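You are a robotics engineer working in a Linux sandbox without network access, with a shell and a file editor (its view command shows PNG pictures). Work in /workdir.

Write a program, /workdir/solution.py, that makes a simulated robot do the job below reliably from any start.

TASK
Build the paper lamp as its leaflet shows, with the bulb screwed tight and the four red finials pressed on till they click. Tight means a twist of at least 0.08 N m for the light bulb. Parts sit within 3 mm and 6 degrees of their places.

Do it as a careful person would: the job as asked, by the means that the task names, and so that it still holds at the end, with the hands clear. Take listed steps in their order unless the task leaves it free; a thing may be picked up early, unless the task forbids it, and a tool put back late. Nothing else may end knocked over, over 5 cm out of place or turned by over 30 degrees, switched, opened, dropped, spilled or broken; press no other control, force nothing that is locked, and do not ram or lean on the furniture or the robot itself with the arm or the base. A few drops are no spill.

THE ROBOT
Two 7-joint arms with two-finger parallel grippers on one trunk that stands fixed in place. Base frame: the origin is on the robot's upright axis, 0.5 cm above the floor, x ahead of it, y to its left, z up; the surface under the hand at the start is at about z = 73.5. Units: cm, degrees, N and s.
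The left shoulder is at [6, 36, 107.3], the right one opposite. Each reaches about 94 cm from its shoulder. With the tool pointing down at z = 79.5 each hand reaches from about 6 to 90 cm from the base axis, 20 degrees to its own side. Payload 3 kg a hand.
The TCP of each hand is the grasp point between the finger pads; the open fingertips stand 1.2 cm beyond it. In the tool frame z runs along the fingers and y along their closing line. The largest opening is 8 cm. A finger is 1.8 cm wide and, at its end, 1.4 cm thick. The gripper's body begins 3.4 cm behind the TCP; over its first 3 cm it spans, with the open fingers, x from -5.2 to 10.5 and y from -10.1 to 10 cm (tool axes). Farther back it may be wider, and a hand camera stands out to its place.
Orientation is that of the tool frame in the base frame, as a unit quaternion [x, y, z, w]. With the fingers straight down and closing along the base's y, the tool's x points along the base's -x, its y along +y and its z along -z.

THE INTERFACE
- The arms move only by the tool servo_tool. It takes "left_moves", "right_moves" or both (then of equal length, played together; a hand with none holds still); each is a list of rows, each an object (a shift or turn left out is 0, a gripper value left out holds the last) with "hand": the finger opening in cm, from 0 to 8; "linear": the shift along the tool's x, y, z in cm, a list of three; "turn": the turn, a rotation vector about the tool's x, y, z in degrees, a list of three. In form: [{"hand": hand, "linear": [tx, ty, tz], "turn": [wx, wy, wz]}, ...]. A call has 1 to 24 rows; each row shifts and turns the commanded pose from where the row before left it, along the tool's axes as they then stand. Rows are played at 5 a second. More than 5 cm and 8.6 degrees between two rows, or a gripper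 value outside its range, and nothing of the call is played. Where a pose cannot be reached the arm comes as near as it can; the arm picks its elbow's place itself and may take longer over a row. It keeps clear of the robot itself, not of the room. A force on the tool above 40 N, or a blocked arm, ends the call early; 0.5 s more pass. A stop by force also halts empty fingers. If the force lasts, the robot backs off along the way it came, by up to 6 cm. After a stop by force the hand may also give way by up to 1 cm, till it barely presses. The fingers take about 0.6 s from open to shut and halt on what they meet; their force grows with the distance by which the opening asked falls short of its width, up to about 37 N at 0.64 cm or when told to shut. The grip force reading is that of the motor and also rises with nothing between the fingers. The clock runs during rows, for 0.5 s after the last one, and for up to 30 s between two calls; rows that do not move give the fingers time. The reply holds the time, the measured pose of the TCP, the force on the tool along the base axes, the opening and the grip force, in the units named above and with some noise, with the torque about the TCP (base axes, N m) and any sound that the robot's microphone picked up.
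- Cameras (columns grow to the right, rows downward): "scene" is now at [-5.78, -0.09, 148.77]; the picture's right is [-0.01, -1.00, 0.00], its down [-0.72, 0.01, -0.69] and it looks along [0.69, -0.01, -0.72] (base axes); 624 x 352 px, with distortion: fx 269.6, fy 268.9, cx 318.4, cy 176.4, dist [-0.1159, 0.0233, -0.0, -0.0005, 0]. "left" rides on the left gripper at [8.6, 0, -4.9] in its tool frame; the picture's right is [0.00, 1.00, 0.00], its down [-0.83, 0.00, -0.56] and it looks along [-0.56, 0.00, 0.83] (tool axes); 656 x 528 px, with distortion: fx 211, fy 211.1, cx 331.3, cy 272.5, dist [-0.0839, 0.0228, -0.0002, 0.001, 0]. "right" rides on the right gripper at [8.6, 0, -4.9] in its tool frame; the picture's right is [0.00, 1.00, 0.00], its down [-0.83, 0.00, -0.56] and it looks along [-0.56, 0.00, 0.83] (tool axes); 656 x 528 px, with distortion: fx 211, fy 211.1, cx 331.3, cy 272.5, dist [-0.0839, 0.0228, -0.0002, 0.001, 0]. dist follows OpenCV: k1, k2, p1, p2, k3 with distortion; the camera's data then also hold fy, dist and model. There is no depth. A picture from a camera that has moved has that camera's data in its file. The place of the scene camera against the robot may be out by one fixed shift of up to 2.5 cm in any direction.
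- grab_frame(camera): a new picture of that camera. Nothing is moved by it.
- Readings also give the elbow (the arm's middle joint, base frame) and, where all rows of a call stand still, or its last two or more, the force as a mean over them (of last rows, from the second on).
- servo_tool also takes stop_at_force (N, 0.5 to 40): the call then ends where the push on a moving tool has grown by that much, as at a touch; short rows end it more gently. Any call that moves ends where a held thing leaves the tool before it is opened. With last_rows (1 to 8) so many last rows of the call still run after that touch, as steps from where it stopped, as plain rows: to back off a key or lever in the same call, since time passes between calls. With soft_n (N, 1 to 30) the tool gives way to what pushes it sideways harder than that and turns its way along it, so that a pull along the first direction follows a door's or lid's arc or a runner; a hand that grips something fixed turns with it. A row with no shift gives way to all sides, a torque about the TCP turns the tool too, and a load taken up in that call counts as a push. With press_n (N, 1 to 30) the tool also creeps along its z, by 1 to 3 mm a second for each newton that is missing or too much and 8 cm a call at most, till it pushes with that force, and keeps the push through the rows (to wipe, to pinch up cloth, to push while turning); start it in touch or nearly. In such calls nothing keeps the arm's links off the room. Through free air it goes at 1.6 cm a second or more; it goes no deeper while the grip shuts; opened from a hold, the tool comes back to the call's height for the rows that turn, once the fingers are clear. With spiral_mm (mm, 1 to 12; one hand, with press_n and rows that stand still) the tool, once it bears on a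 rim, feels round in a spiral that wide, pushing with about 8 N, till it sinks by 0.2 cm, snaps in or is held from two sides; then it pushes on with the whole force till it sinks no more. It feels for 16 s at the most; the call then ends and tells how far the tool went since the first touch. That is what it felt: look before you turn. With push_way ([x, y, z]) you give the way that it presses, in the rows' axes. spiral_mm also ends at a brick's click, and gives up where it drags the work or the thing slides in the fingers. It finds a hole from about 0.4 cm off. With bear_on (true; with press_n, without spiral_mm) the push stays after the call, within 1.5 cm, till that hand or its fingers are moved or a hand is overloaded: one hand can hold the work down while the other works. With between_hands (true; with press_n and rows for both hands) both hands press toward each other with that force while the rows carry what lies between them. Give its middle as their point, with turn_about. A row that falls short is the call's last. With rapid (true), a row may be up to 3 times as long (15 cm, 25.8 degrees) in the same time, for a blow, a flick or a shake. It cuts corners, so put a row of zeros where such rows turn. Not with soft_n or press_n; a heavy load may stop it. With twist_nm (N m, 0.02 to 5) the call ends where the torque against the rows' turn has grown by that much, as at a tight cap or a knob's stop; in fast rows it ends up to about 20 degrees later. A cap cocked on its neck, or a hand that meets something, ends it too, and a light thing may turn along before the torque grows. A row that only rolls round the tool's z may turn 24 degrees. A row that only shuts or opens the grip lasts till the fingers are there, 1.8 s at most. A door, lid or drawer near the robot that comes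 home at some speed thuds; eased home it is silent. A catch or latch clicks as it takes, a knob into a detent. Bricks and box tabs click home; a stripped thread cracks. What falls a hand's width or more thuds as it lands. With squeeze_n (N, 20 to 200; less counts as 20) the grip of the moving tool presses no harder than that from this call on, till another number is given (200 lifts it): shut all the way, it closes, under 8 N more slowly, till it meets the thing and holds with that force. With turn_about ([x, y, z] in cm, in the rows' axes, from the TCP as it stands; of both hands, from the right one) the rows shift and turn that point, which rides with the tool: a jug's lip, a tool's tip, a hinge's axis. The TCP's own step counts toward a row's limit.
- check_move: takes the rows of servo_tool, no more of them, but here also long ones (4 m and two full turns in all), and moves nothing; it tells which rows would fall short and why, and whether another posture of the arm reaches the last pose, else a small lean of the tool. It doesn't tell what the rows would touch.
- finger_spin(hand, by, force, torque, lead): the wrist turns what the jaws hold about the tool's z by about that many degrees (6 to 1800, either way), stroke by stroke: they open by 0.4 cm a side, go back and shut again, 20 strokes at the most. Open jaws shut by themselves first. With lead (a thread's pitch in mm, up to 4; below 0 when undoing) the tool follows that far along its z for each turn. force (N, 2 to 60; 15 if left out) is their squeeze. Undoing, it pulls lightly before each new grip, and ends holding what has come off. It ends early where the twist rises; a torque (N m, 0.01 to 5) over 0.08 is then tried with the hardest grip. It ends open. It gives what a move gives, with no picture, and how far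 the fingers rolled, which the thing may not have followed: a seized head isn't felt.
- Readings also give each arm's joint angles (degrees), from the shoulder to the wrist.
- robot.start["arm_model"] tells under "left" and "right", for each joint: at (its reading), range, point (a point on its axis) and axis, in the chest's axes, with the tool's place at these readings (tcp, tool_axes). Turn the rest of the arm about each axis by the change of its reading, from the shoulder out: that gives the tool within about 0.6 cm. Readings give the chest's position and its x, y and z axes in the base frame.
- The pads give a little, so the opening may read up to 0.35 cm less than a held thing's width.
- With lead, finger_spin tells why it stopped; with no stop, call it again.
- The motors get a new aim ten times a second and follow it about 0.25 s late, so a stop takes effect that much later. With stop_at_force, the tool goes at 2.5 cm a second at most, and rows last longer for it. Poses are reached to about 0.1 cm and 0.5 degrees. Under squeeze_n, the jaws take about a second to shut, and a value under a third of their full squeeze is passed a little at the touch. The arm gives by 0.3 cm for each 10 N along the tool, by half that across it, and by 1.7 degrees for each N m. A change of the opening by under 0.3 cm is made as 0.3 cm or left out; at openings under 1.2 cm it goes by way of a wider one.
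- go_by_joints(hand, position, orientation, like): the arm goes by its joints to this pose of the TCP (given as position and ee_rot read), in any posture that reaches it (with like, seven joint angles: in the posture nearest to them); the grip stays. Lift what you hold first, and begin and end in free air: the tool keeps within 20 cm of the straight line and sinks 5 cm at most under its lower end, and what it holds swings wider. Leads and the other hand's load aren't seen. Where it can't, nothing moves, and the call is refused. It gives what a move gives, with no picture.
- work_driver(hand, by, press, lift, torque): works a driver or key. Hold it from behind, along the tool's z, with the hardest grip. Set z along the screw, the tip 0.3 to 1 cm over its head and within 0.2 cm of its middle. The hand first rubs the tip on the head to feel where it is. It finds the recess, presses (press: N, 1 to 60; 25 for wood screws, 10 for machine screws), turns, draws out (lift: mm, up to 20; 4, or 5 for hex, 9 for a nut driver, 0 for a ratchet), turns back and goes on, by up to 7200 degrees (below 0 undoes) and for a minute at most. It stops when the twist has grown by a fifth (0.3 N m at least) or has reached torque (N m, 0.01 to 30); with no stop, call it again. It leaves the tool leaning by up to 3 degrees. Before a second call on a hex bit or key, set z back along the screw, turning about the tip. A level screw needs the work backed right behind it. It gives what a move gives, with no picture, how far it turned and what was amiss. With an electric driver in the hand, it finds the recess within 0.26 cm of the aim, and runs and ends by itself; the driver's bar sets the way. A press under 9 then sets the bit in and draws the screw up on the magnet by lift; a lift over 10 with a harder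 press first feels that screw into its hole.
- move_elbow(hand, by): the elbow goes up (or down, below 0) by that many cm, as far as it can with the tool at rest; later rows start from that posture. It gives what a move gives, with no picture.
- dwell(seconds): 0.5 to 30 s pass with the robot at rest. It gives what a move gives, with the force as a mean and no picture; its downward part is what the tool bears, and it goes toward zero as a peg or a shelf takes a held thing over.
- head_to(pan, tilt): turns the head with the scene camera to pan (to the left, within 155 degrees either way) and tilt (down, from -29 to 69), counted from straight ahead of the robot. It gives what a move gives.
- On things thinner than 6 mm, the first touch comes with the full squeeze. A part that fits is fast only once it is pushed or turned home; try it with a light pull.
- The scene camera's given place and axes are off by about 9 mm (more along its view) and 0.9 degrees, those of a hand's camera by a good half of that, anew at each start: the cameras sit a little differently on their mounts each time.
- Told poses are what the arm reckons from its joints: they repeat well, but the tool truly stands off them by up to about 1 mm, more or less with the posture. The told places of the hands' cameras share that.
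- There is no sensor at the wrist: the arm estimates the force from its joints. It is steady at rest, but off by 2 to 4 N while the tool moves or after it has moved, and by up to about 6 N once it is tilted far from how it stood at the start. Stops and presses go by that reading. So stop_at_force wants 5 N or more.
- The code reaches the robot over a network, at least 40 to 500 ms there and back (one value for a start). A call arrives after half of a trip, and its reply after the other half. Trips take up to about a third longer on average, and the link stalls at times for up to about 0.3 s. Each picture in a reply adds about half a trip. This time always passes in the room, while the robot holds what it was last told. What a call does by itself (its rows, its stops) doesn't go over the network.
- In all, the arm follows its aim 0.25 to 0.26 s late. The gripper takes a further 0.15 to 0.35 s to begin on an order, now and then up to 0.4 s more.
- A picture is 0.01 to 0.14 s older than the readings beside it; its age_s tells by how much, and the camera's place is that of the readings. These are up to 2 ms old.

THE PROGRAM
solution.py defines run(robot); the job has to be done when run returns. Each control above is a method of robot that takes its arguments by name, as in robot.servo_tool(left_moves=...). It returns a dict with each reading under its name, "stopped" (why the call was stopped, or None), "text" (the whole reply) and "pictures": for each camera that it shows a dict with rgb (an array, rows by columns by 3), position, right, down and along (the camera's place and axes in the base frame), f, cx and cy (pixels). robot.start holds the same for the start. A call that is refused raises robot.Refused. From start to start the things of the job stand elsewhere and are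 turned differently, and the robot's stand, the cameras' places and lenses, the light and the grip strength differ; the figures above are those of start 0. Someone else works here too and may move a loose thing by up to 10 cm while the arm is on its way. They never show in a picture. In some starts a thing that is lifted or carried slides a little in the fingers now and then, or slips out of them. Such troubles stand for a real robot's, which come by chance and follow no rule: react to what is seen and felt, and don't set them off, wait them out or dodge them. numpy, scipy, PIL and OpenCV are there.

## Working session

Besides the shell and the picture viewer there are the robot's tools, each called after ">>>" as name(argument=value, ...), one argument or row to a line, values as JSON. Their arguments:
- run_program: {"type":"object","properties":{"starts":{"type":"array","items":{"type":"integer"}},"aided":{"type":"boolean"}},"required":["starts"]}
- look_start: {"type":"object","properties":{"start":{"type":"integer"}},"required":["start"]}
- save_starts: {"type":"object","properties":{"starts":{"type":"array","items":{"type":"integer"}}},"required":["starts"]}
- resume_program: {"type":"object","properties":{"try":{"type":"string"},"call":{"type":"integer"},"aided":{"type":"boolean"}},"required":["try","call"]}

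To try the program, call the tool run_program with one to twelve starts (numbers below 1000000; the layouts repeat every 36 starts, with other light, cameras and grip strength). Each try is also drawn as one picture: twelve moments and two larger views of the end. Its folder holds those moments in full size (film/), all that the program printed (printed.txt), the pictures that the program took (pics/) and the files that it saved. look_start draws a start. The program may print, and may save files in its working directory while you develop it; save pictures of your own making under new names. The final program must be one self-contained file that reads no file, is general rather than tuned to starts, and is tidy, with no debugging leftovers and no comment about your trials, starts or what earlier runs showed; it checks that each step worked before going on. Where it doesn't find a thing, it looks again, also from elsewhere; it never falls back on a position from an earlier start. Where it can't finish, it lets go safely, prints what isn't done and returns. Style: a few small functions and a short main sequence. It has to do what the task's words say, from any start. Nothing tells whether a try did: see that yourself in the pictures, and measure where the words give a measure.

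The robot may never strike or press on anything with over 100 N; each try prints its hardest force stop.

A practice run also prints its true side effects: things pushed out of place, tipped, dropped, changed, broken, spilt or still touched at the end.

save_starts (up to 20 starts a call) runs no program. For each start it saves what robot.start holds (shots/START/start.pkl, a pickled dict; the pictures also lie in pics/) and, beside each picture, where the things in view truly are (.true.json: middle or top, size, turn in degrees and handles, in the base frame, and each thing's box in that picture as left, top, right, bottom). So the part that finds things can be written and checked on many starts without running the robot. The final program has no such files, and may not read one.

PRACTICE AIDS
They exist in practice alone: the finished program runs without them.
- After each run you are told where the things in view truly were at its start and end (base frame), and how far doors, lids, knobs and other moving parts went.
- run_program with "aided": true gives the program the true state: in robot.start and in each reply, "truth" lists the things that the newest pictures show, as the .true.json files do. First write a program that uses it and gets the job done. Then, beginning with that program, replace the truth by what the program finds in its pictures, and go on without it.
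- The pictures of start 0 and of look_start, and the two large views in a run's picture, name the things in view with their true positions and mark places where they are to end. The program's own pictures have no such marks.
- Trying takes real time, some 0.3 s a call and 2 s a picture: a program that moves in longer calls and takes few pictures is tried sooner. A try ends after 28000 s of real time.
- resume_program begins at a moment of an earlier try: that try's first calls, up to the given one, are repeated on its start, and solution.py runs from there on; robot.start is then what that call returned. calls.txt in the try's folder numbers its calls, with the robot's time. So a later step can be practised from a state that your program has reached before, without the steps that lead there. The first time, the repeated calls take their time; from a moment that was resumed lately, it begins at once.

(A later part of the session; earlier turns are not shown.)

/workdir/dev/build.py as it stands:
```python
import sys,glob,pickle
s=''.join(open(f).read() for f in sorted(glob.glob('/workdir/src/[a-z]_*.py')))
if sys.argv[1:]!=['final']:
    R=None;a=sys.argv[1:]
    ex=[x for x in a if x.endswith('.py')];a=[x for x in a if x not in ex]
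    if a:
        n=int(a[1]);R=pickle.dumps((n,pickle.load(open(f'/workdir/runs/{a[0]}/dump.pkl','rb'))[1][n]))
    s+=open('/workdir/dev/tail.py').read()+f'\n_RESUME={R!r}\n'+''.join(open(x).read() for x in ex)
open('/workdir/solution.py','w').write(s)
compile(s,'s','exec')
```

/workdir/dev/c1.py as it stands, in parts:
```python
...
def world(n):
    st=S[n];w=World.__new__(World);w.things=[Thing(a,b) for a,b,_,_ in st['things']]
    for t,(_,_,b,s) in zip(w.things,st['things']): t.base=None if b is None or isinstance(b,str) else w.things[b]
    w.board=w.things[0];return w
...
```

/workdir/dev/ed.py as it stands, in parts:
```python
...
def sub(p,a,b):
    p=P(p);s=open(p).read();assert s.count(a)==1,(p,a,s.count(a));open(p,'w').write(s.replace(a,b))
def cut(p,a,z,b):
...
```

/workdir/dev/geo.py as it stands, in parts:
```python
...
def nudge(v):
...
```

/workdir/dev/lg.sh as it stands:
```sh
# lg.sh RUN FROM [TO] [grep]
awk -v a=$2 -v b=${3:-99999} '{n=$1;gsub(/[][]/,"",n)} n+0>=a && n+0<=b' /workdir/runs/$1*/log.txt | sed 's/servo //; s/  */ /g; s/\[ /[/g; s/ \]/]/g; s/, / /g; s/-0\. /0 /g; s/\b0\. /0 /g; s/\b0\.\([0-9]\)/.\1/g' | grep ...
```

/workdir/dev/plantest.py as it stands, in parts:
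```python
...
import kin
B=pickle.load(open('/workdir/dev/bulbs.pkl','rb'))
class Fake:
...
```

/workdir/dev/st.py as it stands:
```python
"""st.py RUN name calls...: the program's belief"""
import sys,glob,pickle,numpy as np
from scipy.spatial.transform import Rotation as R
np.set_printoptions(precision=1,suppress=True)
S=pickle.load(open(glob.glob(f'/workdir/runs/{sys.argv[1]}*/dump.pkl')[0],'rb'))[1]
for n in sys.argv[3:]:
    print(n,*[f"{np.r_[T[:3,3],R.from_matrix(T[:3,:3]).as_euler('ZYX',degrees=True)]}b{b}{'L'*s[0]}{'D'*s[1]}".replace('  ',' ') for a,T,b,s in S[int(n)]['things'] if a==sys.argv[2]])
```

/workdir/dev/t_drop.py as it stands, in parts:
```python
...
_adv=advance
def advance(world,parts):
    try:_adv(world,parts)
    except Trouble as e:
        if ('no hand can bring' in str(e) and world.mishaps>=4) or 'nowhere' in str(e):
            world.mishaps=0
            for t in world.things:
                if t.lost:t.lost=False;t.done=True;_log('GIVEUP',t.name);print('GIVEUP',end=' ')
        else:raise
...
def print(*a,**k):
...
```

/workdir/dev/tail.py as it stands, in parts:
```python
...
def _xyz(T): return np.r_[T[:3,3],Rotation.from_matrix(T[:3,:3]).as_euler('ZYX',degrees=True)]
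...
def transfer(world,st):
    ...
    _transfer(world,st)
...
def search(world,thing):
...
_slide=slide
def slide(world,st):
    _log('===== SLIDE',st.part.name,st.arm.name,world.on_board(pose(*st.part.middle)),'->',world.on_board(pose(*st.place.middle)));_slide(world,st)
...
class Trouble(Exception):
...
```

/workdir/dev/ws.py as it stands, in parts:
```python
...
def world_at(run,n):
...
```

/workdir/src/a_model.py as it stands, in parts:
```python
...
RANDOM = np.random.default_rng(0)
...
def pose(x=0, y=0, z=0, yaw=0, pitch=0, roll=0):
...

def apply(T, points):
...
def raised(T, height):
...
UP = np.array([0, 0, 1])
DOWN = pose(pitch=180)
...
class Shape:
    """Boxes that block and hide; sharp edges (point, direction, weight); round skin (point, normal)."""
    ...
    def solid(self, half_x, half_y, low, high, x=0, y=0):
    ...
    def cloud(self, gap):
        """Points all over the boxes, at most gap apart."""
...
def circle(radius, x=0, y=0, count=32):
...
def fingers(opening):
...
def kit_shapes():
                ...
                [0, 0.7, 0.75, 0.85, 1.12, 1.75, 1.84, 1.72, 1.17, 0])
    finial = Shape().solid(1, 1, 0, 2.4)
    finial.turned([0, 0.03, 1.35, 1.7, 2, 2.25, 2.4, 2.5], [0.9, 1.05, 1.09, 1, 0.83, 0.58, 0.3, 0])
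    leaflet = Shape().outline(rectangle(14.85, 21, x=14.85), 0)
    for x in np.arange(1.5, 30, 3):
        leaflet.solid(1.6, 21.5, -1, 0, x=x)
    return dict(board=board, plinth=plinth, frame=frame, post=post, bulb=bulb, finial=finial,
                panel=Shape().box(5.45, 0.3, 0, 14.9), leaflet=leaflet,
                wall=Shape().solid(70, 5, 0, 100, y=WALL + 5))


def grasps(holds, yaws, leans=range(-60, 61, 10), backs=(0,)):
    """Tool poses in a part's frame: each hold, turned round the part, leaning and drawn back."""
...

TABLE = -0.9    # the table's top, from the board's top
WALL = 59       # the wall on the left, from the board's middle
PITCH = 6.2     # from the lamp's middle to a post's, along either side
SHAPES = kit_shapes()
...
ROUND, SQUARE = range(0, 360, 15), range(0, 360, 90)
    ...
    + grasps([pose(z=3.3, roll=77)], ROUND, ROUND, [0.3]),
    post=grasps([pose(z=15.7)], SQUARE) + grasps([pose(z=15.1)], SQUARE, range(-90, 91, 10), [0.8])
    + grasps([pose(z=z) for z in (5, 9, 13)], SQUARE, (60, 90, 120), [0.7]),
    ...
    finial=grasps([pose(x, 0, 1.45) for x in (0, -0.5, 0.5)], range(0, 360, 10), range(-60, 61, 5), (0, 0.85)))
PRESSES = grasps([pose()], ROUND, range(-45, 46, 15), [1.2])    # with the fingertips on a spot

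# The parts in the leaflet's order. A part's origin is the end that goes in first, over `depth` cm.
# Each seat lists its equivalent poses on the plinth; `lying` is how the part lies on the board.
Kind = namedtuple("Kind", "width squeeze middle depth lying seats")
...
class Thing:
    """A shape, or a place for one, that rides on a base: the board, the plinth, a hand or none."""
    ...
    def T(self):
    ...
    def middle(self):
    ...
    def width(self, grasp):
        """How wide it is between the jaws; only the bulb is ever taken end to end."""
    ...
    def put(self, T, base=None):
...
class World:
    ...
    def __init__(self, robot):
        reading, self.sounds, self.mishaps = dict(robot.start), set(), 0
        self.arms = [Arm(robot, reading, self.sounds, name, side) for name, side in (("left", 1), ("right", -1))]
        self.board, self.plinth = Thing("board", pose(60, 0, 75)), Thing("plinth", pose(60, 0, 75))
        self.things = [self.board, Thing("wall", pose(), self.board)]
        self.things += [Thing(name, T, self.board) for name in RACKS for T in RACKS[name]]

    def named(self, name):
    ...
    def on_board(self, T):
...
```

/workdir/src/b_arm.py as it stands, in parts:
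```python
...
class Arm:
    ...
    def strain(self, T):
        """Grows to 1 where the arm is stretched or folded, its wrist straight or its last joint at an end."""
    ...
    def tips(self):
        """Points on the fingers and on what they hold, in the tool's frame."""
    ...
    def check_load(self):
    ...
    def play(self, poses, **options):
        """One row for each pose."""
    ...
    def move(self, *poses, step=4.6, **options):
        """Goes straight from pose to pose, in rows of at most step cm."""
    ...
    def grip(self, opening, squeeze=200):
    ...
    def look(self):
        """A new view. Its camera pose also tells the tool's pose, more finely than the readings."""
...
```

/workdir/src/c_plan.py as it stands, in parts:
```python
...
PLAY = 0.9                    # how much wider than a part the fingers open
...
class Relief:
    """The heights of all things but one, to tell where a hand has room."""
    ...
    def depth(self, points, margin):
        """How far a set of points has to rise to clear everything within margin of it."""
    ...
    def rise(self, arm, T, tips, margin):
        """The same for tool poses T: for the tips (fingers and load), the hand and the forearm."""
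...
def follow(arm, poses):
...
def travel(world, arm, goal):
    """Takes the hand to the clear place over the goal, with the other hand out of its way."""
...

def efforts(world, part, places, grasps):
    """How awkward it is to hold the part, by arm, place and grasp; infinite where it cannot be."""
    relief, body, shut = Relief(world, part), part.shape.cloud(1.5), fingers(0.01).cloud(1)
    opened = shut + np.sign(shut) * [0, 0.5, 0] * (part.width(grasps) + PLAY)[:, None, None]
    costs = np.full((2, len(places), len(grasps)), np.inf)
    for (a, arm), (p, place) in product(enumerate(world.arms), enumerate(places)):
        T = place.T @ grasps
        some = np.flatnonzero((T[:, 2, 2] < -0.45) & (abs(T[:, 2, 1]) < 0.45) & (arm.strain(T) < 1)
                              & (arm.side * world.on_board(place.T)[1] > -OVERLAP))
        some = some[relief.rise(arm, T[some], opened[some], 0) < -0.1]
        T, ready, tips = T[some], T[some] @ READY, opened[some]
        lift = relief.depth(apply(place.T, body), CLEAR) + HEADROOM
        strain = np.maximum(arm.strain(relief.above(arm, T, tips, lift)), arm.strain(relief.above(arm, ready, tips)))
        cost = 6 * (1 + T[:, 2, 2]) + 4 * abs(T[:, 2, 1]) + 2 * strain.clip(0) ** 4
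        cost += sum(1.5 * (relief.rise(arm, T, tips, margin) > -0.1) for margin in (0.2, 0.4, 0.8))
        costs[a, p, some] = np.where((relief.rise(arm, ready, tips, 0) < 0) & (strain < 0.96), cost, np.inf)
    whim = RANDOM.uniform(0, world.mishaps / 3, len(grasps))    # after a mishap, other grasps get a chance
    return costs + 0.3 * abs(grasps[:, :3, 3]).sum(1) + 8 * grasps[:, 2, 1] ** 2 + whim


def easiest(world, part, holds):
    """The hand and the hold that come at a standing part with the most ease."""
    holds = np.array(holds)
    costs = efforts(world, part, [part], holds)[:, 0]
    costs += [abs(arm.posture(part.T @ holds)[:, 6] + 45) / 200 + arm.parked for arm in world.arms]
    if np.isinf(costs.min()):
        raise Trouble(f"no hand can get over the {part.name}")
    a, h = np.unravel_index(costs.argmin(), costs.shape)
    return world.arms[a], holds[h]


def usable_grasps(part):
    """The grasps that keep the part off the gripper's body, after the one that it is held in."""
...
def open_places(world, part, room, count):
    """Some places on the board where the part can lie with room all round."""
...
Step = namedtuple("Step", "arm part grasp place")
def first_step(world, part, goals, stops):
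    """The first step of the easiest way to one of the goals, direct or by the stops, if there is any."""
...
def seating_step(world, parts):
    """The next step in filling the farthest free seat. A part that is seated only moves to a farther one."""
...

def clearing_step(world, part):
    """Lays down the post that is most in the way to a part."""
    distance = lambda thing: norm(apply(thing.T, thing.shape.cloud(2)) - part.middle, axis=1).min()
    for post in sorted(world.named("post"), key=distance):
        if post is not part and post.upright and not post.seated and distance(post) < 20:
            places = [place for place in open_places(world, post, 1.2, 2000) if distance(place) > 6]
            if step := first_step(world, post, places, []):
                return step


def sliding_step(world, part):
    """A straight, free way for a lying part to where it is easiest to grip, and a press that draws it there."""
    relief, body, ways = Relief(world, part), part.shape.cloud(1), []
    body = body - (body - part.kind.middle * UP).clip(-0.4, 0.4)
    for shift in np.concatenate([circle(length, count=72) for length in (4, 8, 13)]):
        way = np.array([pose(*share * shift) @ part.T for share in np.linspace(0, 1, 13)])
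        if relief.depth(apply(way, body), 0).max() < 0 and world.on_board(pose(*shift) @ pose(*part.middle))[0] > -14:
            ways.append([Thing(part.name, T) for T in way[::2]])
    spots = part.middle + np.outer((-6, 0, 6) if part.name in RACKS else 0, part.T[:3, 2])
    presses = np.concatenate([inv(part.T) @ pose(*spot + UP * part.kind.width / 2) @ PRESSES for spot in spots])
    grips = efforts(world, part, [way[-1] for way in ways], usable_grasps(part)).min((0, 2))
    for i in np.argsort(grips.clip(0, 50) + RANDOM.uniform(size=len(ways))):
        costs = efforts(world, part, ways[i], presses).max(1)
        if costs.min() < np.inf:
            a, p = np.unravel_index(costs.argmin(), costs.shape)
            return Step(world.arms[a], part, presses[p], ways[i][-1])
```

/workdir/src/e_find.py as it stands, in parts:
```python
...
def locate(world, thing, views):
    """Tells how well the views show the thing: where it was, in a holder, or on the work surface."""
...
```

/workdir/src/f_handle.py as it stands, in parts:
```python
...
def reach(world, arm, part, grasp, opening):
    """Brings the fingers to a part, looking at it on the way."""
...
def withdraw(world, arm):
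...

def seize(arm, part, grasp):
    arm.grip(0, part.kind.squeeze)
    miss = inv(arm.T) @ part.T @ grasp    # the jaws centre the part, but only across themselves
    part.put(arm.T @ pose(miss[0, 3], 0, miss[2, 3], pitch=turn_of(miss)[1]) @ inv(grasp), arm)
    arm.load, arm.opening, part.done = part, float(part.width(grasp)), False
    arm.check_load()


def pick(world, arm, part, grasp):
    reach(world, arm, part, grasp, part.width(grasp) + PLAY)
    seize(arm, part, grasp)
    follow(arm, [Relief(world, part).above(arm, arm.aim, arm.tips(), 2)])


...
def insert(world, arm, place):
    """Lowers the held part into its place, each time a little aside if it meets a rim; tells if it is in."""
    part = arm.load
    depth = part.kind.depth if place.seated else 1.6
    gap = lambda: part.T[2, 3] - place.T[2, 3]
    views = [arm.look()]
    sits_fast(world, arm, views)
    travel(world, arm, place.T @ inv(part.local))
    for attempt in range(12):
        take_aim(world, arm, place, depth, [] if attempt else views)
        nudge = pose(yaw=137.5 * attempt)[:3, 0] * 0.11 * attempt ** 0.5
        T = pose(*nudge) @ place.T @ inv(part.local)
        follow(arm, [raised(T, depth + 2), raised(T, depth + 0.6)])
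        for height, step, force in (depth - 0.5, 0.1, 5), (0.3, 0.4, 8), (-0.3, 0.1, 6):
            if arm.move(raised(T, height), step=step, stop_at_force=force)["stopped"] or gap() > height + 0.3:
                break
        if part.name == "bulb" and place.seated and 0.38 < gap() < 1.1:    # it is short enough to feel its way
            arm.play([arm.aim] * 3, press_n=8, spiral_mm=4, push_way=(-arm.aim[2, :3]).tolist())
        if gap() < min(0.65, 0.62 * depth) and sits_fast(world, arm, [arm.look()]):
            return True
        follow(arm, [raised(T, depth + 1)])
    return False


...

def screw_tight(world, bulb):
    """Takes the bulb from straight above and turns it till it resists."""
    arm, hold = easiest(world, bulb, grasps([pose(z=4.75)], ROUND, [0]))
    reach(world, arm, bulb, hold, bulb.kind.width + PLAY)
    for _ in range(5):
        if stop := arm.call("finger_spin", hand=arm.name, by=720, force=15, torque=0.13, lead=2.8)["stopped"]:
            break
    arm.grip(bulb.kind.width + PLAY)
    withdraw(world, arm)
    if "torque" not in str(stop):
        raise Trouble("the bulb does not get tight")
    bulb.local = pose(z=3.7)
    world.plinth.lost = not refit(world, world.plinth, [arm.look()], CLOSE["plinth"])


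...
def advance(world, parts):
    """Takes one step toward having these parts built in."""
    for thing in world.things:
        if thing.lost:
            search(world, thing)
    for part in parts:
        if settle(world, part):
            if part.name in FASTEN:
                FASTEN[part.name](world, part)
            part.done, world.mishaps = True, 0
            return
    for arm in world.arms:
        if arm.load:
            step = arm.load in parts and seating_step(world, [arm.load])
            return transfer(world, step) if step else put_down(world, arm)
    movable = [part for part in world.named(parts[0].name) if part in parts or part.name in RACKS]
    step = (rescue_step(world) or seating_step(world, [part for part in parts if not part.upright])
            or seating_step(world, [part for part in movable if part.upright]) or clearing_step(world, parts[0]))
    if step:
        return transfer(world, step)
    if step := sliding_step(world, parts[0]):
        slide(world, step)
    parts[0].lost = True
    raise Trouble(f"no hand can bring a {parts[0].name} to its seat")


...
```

>>> resume_program(
  try="036_start166",
  call=54,
  aided=true,
)

```text
start 166: the program ran to its end; ended at 165 s after 45 calls; force stops 0; side effects: none; picture: runs/037_start166/film.png
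truly, at the start (base frame, cm): lamp plinth middle [49.3, 2.2, 76.7], turned -84.0 degrees; grooved post middle [53.2, 35.8, 83.6], turned -84.0 degrees; grooved post middle [53.8, 29.6, 83.6], turned 6.0 degrees; grooved post middle [54.5, 23.5, 83.6], turned 6.0 degrees; grooved post middle [55.2, 17.3, 83.6], turned -84.0 degrees; paper panel middle [53.0, -14.3, 81.5], turned -174.0 degrees; paper panel middle [53.6, -19.8, 81.5], turned -174.0 degrees; paper panel middle [54.2, -25.4, 81.5], turned -174.0 degrees; paper panel middle [54.8, -31.0, 81.5], turned -174.0 degrees; top frame middle [37.7, 38.5, 74.8], turned -109.0 degrees; light bulb middle [32.8, 6.5, 75.6], turned 156.0 degrees; red finial middle [43.1, -32.5, 75.3], turned 146.0 degrees; red finial middle [35.3, -8.2, 75.3], turned 94.0 degrees; red finial middle [35.9, -4.3, 75.3], turned 76.0 degrees; red finial middle [36.6, -24.9, 75.3], turned -6.0 degrees; paper lamp leaflet middle [76.7, 6.5, 86.5], turned -95.0 degrees
truly, at the end (base frame, cm): lamp plinth middle [49.3, 2.2, 76.7], turned -84.0 degrees; grooved post middle [53.2, 35.8, 83.6], turned -84.0 degrees; grooved post middle [53.8, 29.6, 83.6], turned 6.0 degrees; grooved post middle [54.5, 23.5, 83.6], turned 6.0 degrees; grooved post middle [55.2, 17.3, 83.6], turned -84.0 degrees; paper panel middle [53.0, -14.3, 81.5], turned -174.0 degrees; paper panel middle [53.6, -19.8, 81.5], turned -174.0 degrees; paper panel middle [54.2, -25.4, 81.5], turned -174.0 degrees; paper panel middle [54.9, -31.2, 81.5], turned -174.0 degrees; top frame middle [37.7, 38.5, 74.8], turned -109.0 degrees; light bulb middle [31.8, 5.0, 75.6], turned -136.0 degrees; red finial middle [43.1, -32.5, 75.3], turned 146.0 degrees; red finial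 middle [35.3, -8.2, 75.3], turned 94.0 degrees; red finial middle [35.9, -4.3, 75.3], turned 76.0 degrees; red finial middle [36.6, -24.9, 75.3], turned -6.0 degrees; folded yellow t-shirt middle [53.0, -59.7, 76.3], turned -83.0 degrees
0 14.1 0.59
0 12.3 0.59
1.45 12.3 0.59
Stopping: end. Not done: bulb, post, panel, frame, finial.
END calls 99 clock 165 cpu 1
```

```bash
cd /workdir; sh dev/lg.sh 036_start172 842 1300 "SEARCHED pa|SLIDE" | head -12; sh dev/lg.sh 036_start171 447 1000 "SEARCHED|SLIDE" | head -22;  sh dev/lg.sh 036_start173 785 900 "SEARCHED|SLIDE" | head; sh dev/lg.sh 036_start172 855 860 | cut -c1-90
```

```text
[842] ===== SLIDE panel left [-14.86 -24.89 .33] -> [-13.32 -21.2 .33]
[860] SEARCHED panel LOST [-13.32 -21.2 .33] tilt90 err 4.1 true tilt 90
[881] SEARCHED panel [-14.48 -23.97 .3] tilt90 err .0 true tilt 90
[881] ===== SLIDE panel left [-14.48 -23.97 .3] -> [-10.58 -24.85 .3]
[921] SEARCHED panel [-13. -24.27 .3] tilt90 err .0 true tilt 90
[921] ===== SLIDE panel right [-13. -24.27 .3] -> [-13.53 -28.23 .3]
[947] SEARCHED panel [-13.1 -25.4 .29] tilt90 err .1 true tilt 90
[947] ===== SLIDE panel left [-13.1 -25.4 .29] -> [-12.57 -21.43 .29]
[1149] ===== SLIDE finial right [-5.05 -28.14 1.23] -> [-8.43 -30.29 1.23]
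[1181] ===== SLIDE finial right [-7.43 -29.54 1.19] -> [.46 -39.87 1.19]
[1215] ===== SLIDE finial right [-6.37 -30.6 1.2] -> [-5.5 -26.69 1.2]
[1246] ===== SLIDE finial right [-6.56 -28.42 1.11] -> [.4 -39.39 1.11]
[447] SEARCHED post [18.16 17.6 .29] tilt90 err .1 true tilt 90
[447] ===== SLIDE post left [18.16 17.05 .29] -> [18.55 21.03 .29]
[484] SEARCHED post [18.47 21.17 .25] tilt90 err .0 true tilt 90
[484] ===== SLIDE post left [18.46 20.62 .25] -> [18.54 28.62 .25]
[517] SEARCHED post [18.45 28.75 .24] tilt90 err .1 true tilt 90
[517] ===== SLIDE post left [18.44 28.2 .24] -> [18.13 32.19 .24]
[550] SEARCHED post [18.19 32.19 .23] tilt90 err .1 true tilt 90
[550] ===== SLIDE post left [18.19 31.64 .24] -> [18.96 39.6 .24]
[889] SEARCHED finial LOST [-10.48 -7.85 1.22] tilt0 err .6 true tilt 0
[785] SEARCHED panel [7.13 -7.53 1.01] tilt83 err .1 true tilt 97
[785] ===== SLIDE panel right [7.13 -7.53 1.01] -> [10.62 -5.57 1.01]
[820] SEARCHED panel [8.49 -6.46 .2] tilt90 err .1 true tilt 90
[820] ===== SLIDE panel right [8.49 -6.46 .2] -> [8.89 -2.48 .2]
[855] l t1751 2 [50.13 -16.16 80.15] F [.4 1.2 -3.2] w .0 j3 2.2 {'stops so far': '1 the h
[856] fit#281 panel 1 .83 [0 .01 0 0 0 .1]
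[857] l t1754 10 7 [50.45 -14.84 77.72] F [-.5 -1.2 -.2] w .0 j3 1.9 {'stops so far': '1 t
[858] l t1756 19 5 [50.47 -14.87 76.7] F [.5 .0 -1.0] w .0 j3 1.9 row 8 (left): F as was a
[859] l t1758 7 [51.24 -10.64 76.11] F [.5 -.3 -2.0] w .0 j3 1.2 {'heard': 'thud' 'stops s
[860] l t1759 3 [50.93 -12.1 78.51] F [-.5 .7 -2.8] w .0 j3 1.7 {'stops so far': '1 the ha
[860] TROUBLE no hand can bring a panel to its seat ['run' 'run' 'install' 'advance' 'adva
[860] TROUBLE the left hand has no clear way ['travel' 'park' 'go' 'go' 'route']
[860] SEARCHED panel LOST [-13.32 -21.2 .33] tilt90 err 4.1 true tilt 90
```

```bash
cd /workdir; python3 dev/st.py 036_start166 finial 54 | cut -c1-250; python3 - <<'E'
import sys;sys.path.insert(0,'dev')
from ws import *
for r in ('036_start166','036_start173','036_start169'):
    w=world_at(r,54)
    print(r,w.board.T[:3,3].round(1),[(t.name[:3],*w.on_board(t.T)[:2].round().astype(int).tolist()) for t in w.things if t.name in('finial','plinth','frame','bulb')])
E
```

```text
54 [ 36.5 -24.9 74.1  6.1  0.  0. ]bNone [35.2 -8.2 74.2 6.1 0.  0. ]bNone [35.8 -4.3 74.2 6.1 0.  0. ]bNone [ 43.1 -32.5 74.1  6.1  0.  0. ]bNoneTraceback (most recent call last):
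  File "<stdin>", line 5, in <module>
AttributeError: 'tuple' object has no attribute 'board'
```

```bash
cd /workdir; cat > dev/t_x.py <<'E'
def install(world,name):
    arm=world.arms[1];part=world.named('panel')[0];g=pose(0,0,14.1)@DOWN
    pick(world,arm,part,g)
    P=min([world.board.T@pose(0.5,-17,0,yaw) for yaw in(90,-90)],key=lambda P:arm.strain(P@g))
    travel(world,arm,P@g);follow(arm,[raised(P@g,.15)])
    A=world.board.T@pose(0.5,-17,0)
    follow(arm,[raised(A@pose(pitch=-a)@inv(A)@P@g,.2) for a in(5,10,15)])
    arm.load=None;arm.grip(2);part.put(A@pose(pitch=-90)@inv(A)@P);withdraw(world,arm)
    search(world,part);print(_xyz(inv(world.board.T)@part.T),_G['n'])
    raise Trouble('end')
def clear_hands(w):w.arms[1].look()
E
python3 dev/build.py 036_start166 54 dev/t_x.py
```

```text
(no output)
```

>>> resume_program(
  try="036_start166",
  call=54,
  aided=true,
)

```text
start 166: the program ran to its end; ended at 173 s after 43 calls; force stops 0; side effects: none; picture: runs/038_start166/film.png
truly, at the start (base frame, cm): lamp plinth middle [49.3, 2.2, 76.7], turned -84.0 degrees; grooved post middle [53.2, 35.8, 83.6], turned -84.0 degrees; grooved post middle [53.8, 29.6, 83.6], turned 6.0 degrees; grooved post middle [54.5, 23.5, 83.6], turned 6.0 degrees; grooved post middle [55.2, 17.3, 83.6], turned -84.0 degrees; paper panel middle [53.0, -14.3, 81.5], turned -174.0 degrees; paper panel middle [53.6, -19.8, 81.5], turned -174.0 degrees; paper panel middle [54.2, -25.4, 81.5], turned -174.0 degrees; paper panel middle [54.8, -31.0, 81.5], turned -174.0 degrees; top frame middle [37.7, 38.5, 74.8], turned -109.0 degrees; light bulb middle [32.8, 6.5, 75.6], turned 156.0 degrees; red finial middle [43.1, -32.5, 75.3], turned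 146.0 degrees; red finial middle [35.3, -8.2, 75.3], turned 94.0 degrees; red finial middle [35.9, -4.3, 75.3], turned 76.0 degrees; red finial middle [36.6, -24.9, 75.3], turned -6.0 degrees; paper lamp leaflet middle [76.7, 6.5, 86.5], turned -95.0 degrees
truly, at the end (base frame, cm): lamp plinth middle [49.3, 2.2, 76.7], turned -84.0 degrees; grooved post middle [53.2, 35.8, 83.6], turned -84.0 degrees; grooved post middle [53.8, 29.6, 83.6], turned 6.0 degrees; grooved post middle [54.5, 23.5, 83.6], turned 6.0 degrees; grooved post middle [55.2, 17.3, 83.6], turned -84.0 degrees; paper panel middle [39.1, -15.4, 74.4], turned -84.0 degrees; paper panel middle [53.6, -19.6, 81.5], turned -173.0 degrees; paper panel middle [54.2, -25.4, 81.5], turned -174.0 degrees; paper panel middle [54.8, -31.0, 81.5], turned -174.0 degrees; top frame middle [37.7, 38.5, 74.8], turned -109.0 degrees; light bulb middle [31.8, 5.0, 75.6], turned -136.0 degrees; red finial middle [43.1, -32.5, 75.3], turned 146.0 degrees; red finial middle [35.3, -8.2, 75.3], turned 94.0 degrees; red finial middle [35.9, -4.3, 75.3], turned 76.0 degrees; red finial middle [36.6, -24.9, 75.3], turned -6.0 degrees; blue work board middle [45.3, 1.7, 74.4], turned -84.0 degrees
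[ -0.53 -16.43   0.24 -90.55   0.    89.94] 96
Stopping: end. Not done: bulb, post, panel, frame, finial.
END calls 97 clock 166 cpu 7
```

```bash
cd /workdir; cat > dev/t_x.py <<'E'
def show(world,arm,part,tag):
    arm.look();t=min([t for t in _S[('truth',_G['n'])] if 'panel' in t['name']],key=lambda t:norm(t['centre']-part.middle))
    print(tag,_G['n'],'w',arm.width,t['centre'],t['yaw'],t['tilt'],arm.reading[arm.name+'_contact_force'])
def install(world,name):
    arm=world.arms[1];part=world.named('panel')[0]
    flat=lambda:pose(*part.middle[:2],world.board.T[2,3],np.degrees(np.arctan2(-part.T[1,2],-part.T[0,2])))
    best=lambda T:min([T,T@pose(yaw=180)],key=lambda T:arm.strain(T)+Relief(world,part).rise(arm,T,arm.tips(),0).clip(0))
    T=best(flat()@pose(-7.45,-5.45,1.3,45)@pose(2.2)@DOWN);arm.grip(8);print(Relief(world,part).rise(arm,T,arm.tips(),0))
    travel(world,arm,T);follow(arm,[raised(T,1.5)]);arm.move(T,step=.3,stop_at_force=6);show(world,arm,part,'down')
    arm.grip(5,20);show(world,arm,part,'shut');arm.move(raised(T,2));show(world,arm,part,'lift');arm.move(T);arm.grip(8);withdraw(world,arm)
    locate(world,part,[arm.look()])
    arm.grip(0)
    T=best(flat()@pose(-7.45-1.8,0,1.3,90)@DOWN)
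    travel(world,arm,T);follow(arm,[raised(T,1.5)]);arm.move(T,step=.3,stop_at_force=6);u=flat()[:3,0]
    arm.move(pose(*.7*u)@T,step=.2);show(world,arm,part,'push');arm.move(pose(*1.7*u+1.5*UP)@T,step=.2);show(world,arm,part,'pushup');withdraw(world,arm)
    locate(world,part,[arm.look()])
    T=best(flat()@pose(-2,0,2.2,90)@DOWN);travel(world,arm,T);follow(arm,[T]);show(world,arm,part,'over')
    arm.play([T]*6+[pose(*-u*.3*i)@T for i in range(11)],press_n=6);show(world,arm,part,'drag');withdraw(world,arm)
    raise Trouble('end')
def clear_hands(w):w.arms[1].look()
E
python3 dev/build.py 038_start166 96 dev/t_x.py
```

```text
(no output)
```

>>> resume_program(
  try="038_start166",
  call=96,
  aided=true,
)

```text
start 166: the program ran to its end; ended at 170 s after 4 calls; force stops 0; side effects: none; picture: runs/039_start166/film.png
truly, at the start (base frame, cm): lamp plinth middle [49.3, 2.2, 76.7], turned -84.0 degrees; grooved post middle [53.2, 35.8, 83.6], turned -84.0 degrees; grooved post middle [53.8, 29.6, 83.6], turned 6.0 degrees; grooved post middle [54.5, 23.5, 83.6], turned 6.0 degrees; grooved post middle [55.2, 17.3, 83.6], turned -84.0 degrees; paper panel middle [53.0, -14.3, 81.5], turned -174.0 degrees; paper panel middle [53.6, -19.8, 81.5], turned -174.0 degrees; paper panel middle [54.2, -25.4, 81.5], turned -174.0 degrees; paper panel middle [54.8, -31.0, 81.5], turned -174.0 degrees; top frame middle [37.7, 38.5, 74.8], turned -109.0 degrees; light bulb middle [32.8, 6.5, 75.6], turned 156.0 degrees; red finial middle [43.1, -32.5, 75.3], turned 146.0 degrees; red finial middle [35.3, -8.2, 75.3], turned 94.0 degrees; red finial middle [35.9, -4.3, 75.3], turned 76.0 degrees; red finial middle [36.6, -24.9, 75.3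], turned -6.0 degrees; paper lamp leaflet middle [76.7, 6.5, 86.5], turned -95.0 degrees
truly, at the end (base frame, cm): lamp plinth middle [49.3, 2.2, 76.7], turned -84.0 degrees; grooved post middle [53.2, 35.8, 83.6], turned -84.0 degrees; grooved post middle [53.8, 29.6, 83.6], turned 6.0 degrees; grooved post middle [54.5, 23.5, 83.6], turned 6.0 degrees; grooved post middle [55.2, 17.3, 83.6], turned -84.0 degrees; paper panel middle [39.1, -15.4, 74.4], turned -84.0 degrees; paper panel middle [53.6, -19.6, 81.5], turned -173.0 degrees; paper panel middle [54.2, -25.4, 81.5], turned -174.0 degrees; paper panel middle [54.8, -31.0, 81.5], turned -174.0 degrees; top frame middle [37.7, 38.5, 74.8], turned -109.0 degrees; light bulb middle [31.8, 5.0, 75.6], turned -136.0 degrees; red finial middle [43.1, -32.5, 75.3], turned 146.0 degrees; red finial middle [35.3, -8.2, 75.3], turned 94.0 degrees; red finial middle [35.9, -4.3, 75.3], turned 76.0 degrees; red finial middle [36.6, -24.9, 75.3], turned -6.0 degrees; blue work board middle [45.3, 1.7, 74.4], turned -84.0 degrees
2.241967118952431
Stopping: the right hand has no clear way. Not done: bulb, post, panel, frame, finial.
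END calls 100 clock 169 cpu 1
```

```bash
cd /workdir; sed -i 's/arm=world.arms\[1\];part/arm=world.arms[0];part/; s/@pose(2.2)@DOWN);arm.grip(8)/@pose(.5)@DOWN);arm.grip(3.6)/; s/arm.grip(5,20)/arm.grip(1.5,20)/; s/arm.move(T);arm.grip(8)/arm.move(T);arm.grip(3.6)/' dev/t_x.py; python3 dev/build.py 038_start166 96 dev/t_x.py
```

```text
(no output)
```

>>> resume_program(
  try="038_start166",
  call=96,
  aided=true,
)

```text
start 166: the program ran to its end; ended at 234 s after 43 calls; force stops 1, the hardest at 40 N; side effects: none; picture: runs/040_start166/film.png
truly, at the start (base frame, cm): lamp plinth middle [49.3, 2.2, 76.7], turned -84.0 degrees; grooved post middle [53.2, 35.8, 83.6], turned -84.0 degrees; grooved post middle [53.8, 29.6, 83.6], turned 6.0 degrees; grooved post middle [54.5, 23.5, 83.6], turned 6.0 degrees; grooved post middle [55.2, 17.3, 83.6], turned -84.0 degrees; paper panel middle [53.0, -14.3, 81.5], turned -174.0 degrees; paper panel middle [53.6, -19.8, 81.5], turned -174.0 degrees; paper panel middle [54.2, -25.4, 81.5], turned -174.0 degrees; paper panel middle [54.8, -31.0, 81.5], turned -174.0 degrees; top frame middle [37.7, 38.5, 74.8], turned -109.0 degrees; light bulb middle [32.8, 6.5, 75.6], turned 156.0 degrees; red finial middle [43.1, -32.5, 75.3], turned 146.0 degrees; red finial middle [35.3, -8.2, 75.3], turned 94.0 degrees; red finial middle [35.9, -4.3, 75.3], turned 76.0 degrees; red finial middle [36.6, -24.9, 75.3], turned -6.0 degrees; paper lamp leaflet middle [76.7, 6.5, 86.5], turned -95.0 degrees
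truly, at the end (base frame, cm): lamp plinth middle [49.2, 2.2, 76.7], turned -84.0 degrees; grooved post middle [55.2, 17.3, 83.6], turned -84.0 degrees; paper panel middle [38.8, -15.0, 74.4], turned -85.0 degrees; paper panel middle [53.6, -19.6, 81.5], turned -173.0 degrees; paper panel middle [54.2, -25.4, 81.5], turned -174.0 degrees; paper panel middle [54.8, -31.0, 81.5], turned -174.0 degrees; top frame middle [37.7, 38.5, 74.8], turned -109.0 degrees; light bulb middle [31.8, 5.0, 75.6], turned -136.0 degrees; red finial middle [43.1, -32.5, 75.3], turned 146.0 degrees; red finial middle [35.3, -8.2, 75.3], turned 94.0 degrees; red finial middle [35.9, -4.3, 75.3], turned 76.0 degrees; red finial middle [36.6, -24.9, 75.3], turned -6.0 degrees; blue work board middle [45.3, 1.7, 74.4], turned -84.0 degrees; folded yellow t-shirt middle [53.0, -59.7, 76.3], turned -83.0 degrees; folded yellow t-shirt middle [53.3, -59.2, 74.2], turned -85.0 degrees
-0.09999760272725666
down 113 w 3.57 [39.1, -15.4, 74.4] -84.0 90 [-0.2, -0.1, 1.7]
shut 115 w 1.47 [39.5, -14.9, 74.4] -85.0 90 [-0.3, 0.0, 1.8]
lift 117 w 1.47 [39.5, -14.9, 74.4] -85.0 90 [-0.5, 0.3, -0.1]
push 128 w 0.0 [39.8, -14.9, 74.4] -85.0 90 [-1.9, 0.3, -0.3]
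pushup 130 w 0.0 [39.9, -14.9, 74.4] -85.0 90 [-0.6, 1.1, -0.7]
over 135 w 0.0 [39.9, -14.9, 74.4] -85.0 90 [0.5, 0.6, 0.2]
drag 137 w 0.0 [38.9, -15.0, 74.4] -85.0 90 [3.7, 0.7, 4.9]
Stopping: end. Not done: bulb, post, panel, frame, finial.
END calls 139 clock 234 cpu 2
```

```bash
cd /workdir; python3 - <<'E'
import glob,re
tot=0
for d in sorted(glob.glob('runs/0[23]*')):
    try:L=open(d+'/log.txt').read().split('\n')
    except: continue
    o=[];n=0;t0=t=0
    for i,l in enumerate(L):
        if '=====' in l and 'SLIDE' not in l:n+=1
        m=re.search(r'servo . t(\d+) (\d+) (\S*) ',l)
        if m:
            t=int(m[1])
            if m[3]=='7':t0=t
        m=re.search(r'TROUBLE the (\w+) is not in',l)
        if m and not any('DROP' in x for x in L[i-4:i]):o.append(f'{m[1]}#{n}+{t-t0}s')
    if n>5:print(d[5:].replace('start',''),n,*o,end=' | ')
E
```

```text
022_2 11 | 026_2 11 | 026_7 13 | 027_1 9 | 027_11 14 | 027_13 14 | 027_14 14 | 027_15 14 | 027_2 15 | 027_3 21 | 027_6 14 | 027_7 15 | 028_0 15 | 028_10 16 | 028_14 14 | 028_15 14 | 028_16 10 panel#8+3s panel#9+169s | 028_4 14 | 030_0 14 | 030_12 26 | 030_16 17 panel#8+4s | 030_24 19 | 030_8 23 post#9+12s post#10+9s panel#23+186s | 030_9 15 | 031_109 15 post#2+4s | 031_110 7 post#5+8s | 031_111 19 finial#16+3s | 031_113 14 | 031_114 14 | 031_115 15 | 031_119 14 | 031_121 14 | 031_125 15 | 031_126 16 post#5+3s | 031_127 14 | 035_110 9 panel#7+4s panel#9+223s | 036_166 18 | 036_167 29 finial#29+230s | 036_169 21 | 036_171 30 | 036_172 20 | 036_173 21 post#6+3s panel#14+5s | 
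```

```bash
cd /workdir; cp -r src dev/src_036; cat dev/ed.py; cat > /tmp/e1.py <<'E'
import sys;sys.path.insert(0,'/workdir/dev')
from ed import *
sub('a','''PRESSES = grasps([pose()], ROUND, range(-45, 46, 15), [1.2])    # with the fingertips on a spot
''','')
sub('a','''TABLE = -0.9 ''','''def touches(yaws, leans):
    """Tool poses in which the fingertips just reach down to the origin."""
    return [raised(T, 0.9 * abs(T[2, 0])) for T in grasps([pose()], yaws, leans, [1.2])]


def scoops():
    """Strokes in which a finger gets under an edge of a lying panel and swings it up about the opposite one.

    Each is a row of tool poses in the panel's frame, and comes with the pose in which the jaws then take it.
    """
    flips = [pose(z=7.45, yaw=yaw, pitch=pitch) @ pose(z=-7.45) for yaw, pitch in product((0, 180), (0, 180))]
    edges = [(pose(x, -0.3, 14.9), 14.9, (-20, 0, 20)) for x in (-4.4, -2, 0, 2, 4.4)]
    edges += [(pose(5.45 * s, -0.3, z, pitch=90 * s), 10.9, [-45 * s]) for s, z in product((1, -1), (10.5, 13))]
    for flip, (edge, length, leans), swing in product(flips, edges, (30, 50, 70)):
        swung = lambda share: flip @ edge @ pose(z=-length, roll=-share * swing) @ pose(z=length)
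        pads = [swung(share) @ pose(roll=(share - 1) * swing) @ pose(0, SCOOP / 2 + push, -0.25 - 1.9 * share)
                for share, push in [(0, -0.3), *product((0, 0.1, 0.25, 0.5, 0.75, 1), [0.2])]]
        for touch in touches((0, 180), leans):
            yield pads @ touch, swung(1) @ pose(y=SCOOP / 2 - 0.1) @ inv(edge)


SCOOP = 4       # the jaws' opening in a scoop
TABLE = -0.9 ''')
sub('a','''range(-90, 91, 10), [0.8])''','''range(-90, 91, 10), (0.8, 1.4))''')
sub('a','''wall=Shape().solid(70, 5, 0, 100, y=WALL + 5))''','''room=Shape().solid(70, 5, 0, 100, y=WALL + 5).solid(70, 15, 0, 4, y=-CLUTTER - 15))''')
sub('a','''PITCH = 6.2 ''','''CLUTTER = 51    # the same for other people's things on the right
PITCH = 6.2 ''')
sub('a','Thing("wall"','Thing("room"')
sub('c','''def efforts(world, part, places, grasps):
    """How awkward it is to hold the part, by arm, place and grasp; infinite where it cannot be."""''','''def awkwardness(world, part, places, grasps, openings):
    """How awkward it is to come at the part, by arm, place and grasp; infinite where it cannot be."""''')
sub('c','(part.width(grasps) + PLAY)[:, None, None]','np.resize(openings, (len(grasps), 1, 1))')
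cut('c','''    whim = RANDOM''','''def easiest''','''    return costs + RANDOM.uniform(0, world.mishaps / 3, len(grasps))    # after a mishap, others get a chance


def efforts(world, part, places, grasps):
    """The same for holding it: best near its end that goes in, and not end to end."""
    costs = awkwardness(world, part, places, grasps, part.width(grasps) + PLAY)
    return costs + 0.3 * abs(grasps[:, :3, 3]).sum(1) + 8 * grasps[:, 2, 1] ** 2


''')
s=open(P('c')).read();i=s.index('def clearing_step')
open(P('c'),'w').write(s[:i]+'''def clearing_step(world, part):
    """Moves away the loose post or finial that is most in the way to a part."""
    distance = lambda thing: norm(apply(thing.T, thing.shape.cloud(2)) - part.middle, axis=1).min()
    for other in sorted(world.named("post") + world.named("finial"), key=distance):
        near, far = (20, 6) if other.name == "post" else (part.kind.middle + 6, 20)
        if other is not part and other.upright and not other.seated and distance(other) < near:
            places = [place for place in open_places(world, other, 1.2, 2000) if distance(place) > far]
            if step := first_step(world, other, places, []):
                return step


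def stroke_efforts(world, part, places, strokes, opening):
    costs = awkwardness(world, part, places, np.concatenate(strokes), opening)
    return costs.reshape(2, len(places), len(strokes), len(strokes[0])).max(3)


def stroke_step(world, part, strokes, ends, opening):
    """The easiest of the strokes, if any can be made; each leaves the part at its end."""
    costs = stroke_efforts(world, part, [part], strokes, opening)
    a, _, s = np.unravel_index(costs.argmin(), costs.shape)
    if costs.min() < np.inf:
        return Step(world.arms[a], part, strokes[s], Thing(part.name, part.T @ ends[s]))


def pushing_step(world, part, hopeful):
    """A straight, free push that takes a lying part to where a hand can get it or, if hopeful, anywhere."""
    relief, body = Relief(world, part), part.shape.cloud(1)
    body = apply(part.T, body - (body - part.kind.middle * UP).clip(-0.4, 0.4))
    shifts = [shift for length in range(2, 25, 2) for shift in np.c_[circle(length, count=48), [0] * 48]
              if relief.depth(body + np.linspace(0, shift, length)[:, None], 0).max() < 0
              and world.on_board(pose(*part.middle + shift))[0] > -15.5]
    ends = [Thing(part.name, pose(*shift) @ part.T) for shift in shifts]
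    costs = (stroke_efforts(world, part, ends, SCOOPS[0], SCOOP) if part.name == "panel"
             else efforts(world, part, ends, usable_grasps(part))).min((0, 2))
    costs = np.minimum(costs + [norm(shift) / 3 for shift in shifts], RANDOM.uniform(50, 60, len(shifts)))
    for i in np.argsort(costs)[:None if hopeful else sum(costs < 50)]:
        ahead = pose(*part.middle, np.degrees(np.arctan2(shifts[i][1], shifts[i][0])))
        x, y, z = min(apply(inv(ahead), body), key=lambda p: p[0] + abs(p[1]) + p[2])
        tips = [ahead @ pose(x + abs(y) + d, 0, z - 0.08) for d in np.linspace(-3, norm(shifts[i]) - 1.5, 9)]
        strokes = [inv(part.T) @ tips @ touch for touch in touches(ROUND[::2], range(-45, 46, 15))]
        if step := stroke_step(world, part, strokes, [inv(part.T) @ ends[i].T] * len(strokes), 0):
            return step
''')
sub('a','''
# The parts in the leaflet's''','''SCOOPS = list(zip(*scoops()))

# The parts in the leaflet's''')
cut('f','def slide(','def screw_tight','''def nudge(world, step, opening):
    """Moves a part by a stroke of the fingers."""
    arm, part, stroke, place = step
    reach(world, arm, part, stroke[0], opening)
    arm.move(*part.T @ stroke[1:], step=0.5, stop_at_force=9)
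    part.put(place.T)


def push(world, step):
    nudge(world, step, 0)
    step.part.lost = True
    withdraw(world, step.arm)


def scoop_up(world, step):
    nudge(world, step, SCOOP)
    seize(world, step.arm, step.part, inv(step.part.T) @ step.arm.T)


''')
sub('f','def seize(arm,','def seize(world, arm,')
cut('f','''    arm.check_load()


def pick''','''    follow(arm, [Relief(world, part).above''','''    arm.check_load()
''')
sub('f','''        pick(world, arm, part, grasp)
''','''        reach(world, arm, part, grasp, part.width(grasp) + PLAY)
        seize(world, arm, part, grasp)
''')
sub('f','nudge = pose(yaw=137.5','aside = pose(yaw=137.5');sub('f','pose(*nudge)','pose(*aside)')
cut('f','''            or seating_step(world, [part for part in movable''','def install','''            or seating_step(world, [part for part in movable if part.upright]))
    return transfer(world, step) if step else work_free(world, parts[0])


''')
sub('f','def advance(','''def work_free(world, part):
    """Takes one step toward getting hold of a part that no hand can take as it lies."""
    if part.name == "panel" and (step := stroke_step(world, part, *SCOOPS, SCOOP)):
        return scoop_up(world, step)
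    for hopeful in (False, True):
        if hopeful and (step := clearing_step(world, part)):
            return transfer(world, step)
        if step := pushing_step(world, part, hopeful):
            push(world, step)
            break
    part.lost = True
    raise Trouble(f"a {part.name} lies where no hand can take it")


def advance(''')
sub('f','''    step.part.lost = True
    withdraw(world, step.arm)''','''    withdraw(world, step.arm)''')
E
python3 /tmp/e1.py; grep -n "slide\|pick(\|'wall'\|\"wall\"\|sliding" dev/*.py src/*.py | cut -c1-140; cat dev/ws.py
```

```text
import glob
P=lambda p:glob.glob(f'/workdir/src/{p}_*.py')[0] if len(p)==1 else '/workdir/'+p
def sub(p,a,b):
    p=P(p);s=open(p).read();assert s.count(a)==1,(p,a,s.count(a));open(p,'w').write(s.replace(a,b))
def cut(p,a,z,b):
    p=P(p);s=open(p).read();i=s.index(a);j=s.index(z,i) if z else len(s);open(p,'w').write(s[:i]+b+s[j:])
dev/q1.py:3:st=sliding_step(w,p);print(time.time()-t0,w.on_board(p.T),st and (w.on_board(st.place.T),st.arm.name,xyz(inv(w.board.T)@p.T@st.g
dev/tail.py:56:_slide=slide
dev/tail.py:57:def slide(world,st):
dev/tail.py:58:    _log('===== SLIDE',st.part.name,st.arm.name,world.on_board(pose(*st.part.middle)),'->',world.on_board(pose(*st.place.midd
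"""the program's world at a call of a run, with a kinematic robot"""
from plantest import *
def world_at(run,n):
    d=glob.glob(f'/workdir/runs/{run}')[0];s=int(d.split('start')[1])
    F,S=pickle.load(open(d+'/dump.pkl','rb'));R=Fake();R.start=pickle.load(open(f'/workdir/shots/{s%36}/start.pkl','rb'));w=World(R);R.init(w);R.o=run;R.kind=None
    w.things=[Thing(a,b) for a,b,_,_ in S[n]['things']];A={a.name:a for a in w.arms}
    for t,(_,_,b,seat) in zip(w.things,S[n]['things']): t.base=None if b is None else A.get(b) or w.things[b];t.lost,t.done=seat[:2]
    w.board,w.plinth=w.named('board')[0],w.named('plinth')[0]
    V={v['pic']['id']:v for f in F for v in f['views']}
    for a,dd in zip(w.arms,S[n]['arms']):
        vars(a).update(dd);a.load=next((t for t in w.things if t.base is a),None)
        T=V[max(i for i in V if i<=n and V[i]['cam']==a.name)]['T']
        a.reading[a.name+'_position']=T[:3,3];a.reading[a.name+'_ee_rot']=Rotation.from_matrix(T[:3,:3]).as_quat();a.aim=R.T[a.name]=T
    return w,R,F,S
```

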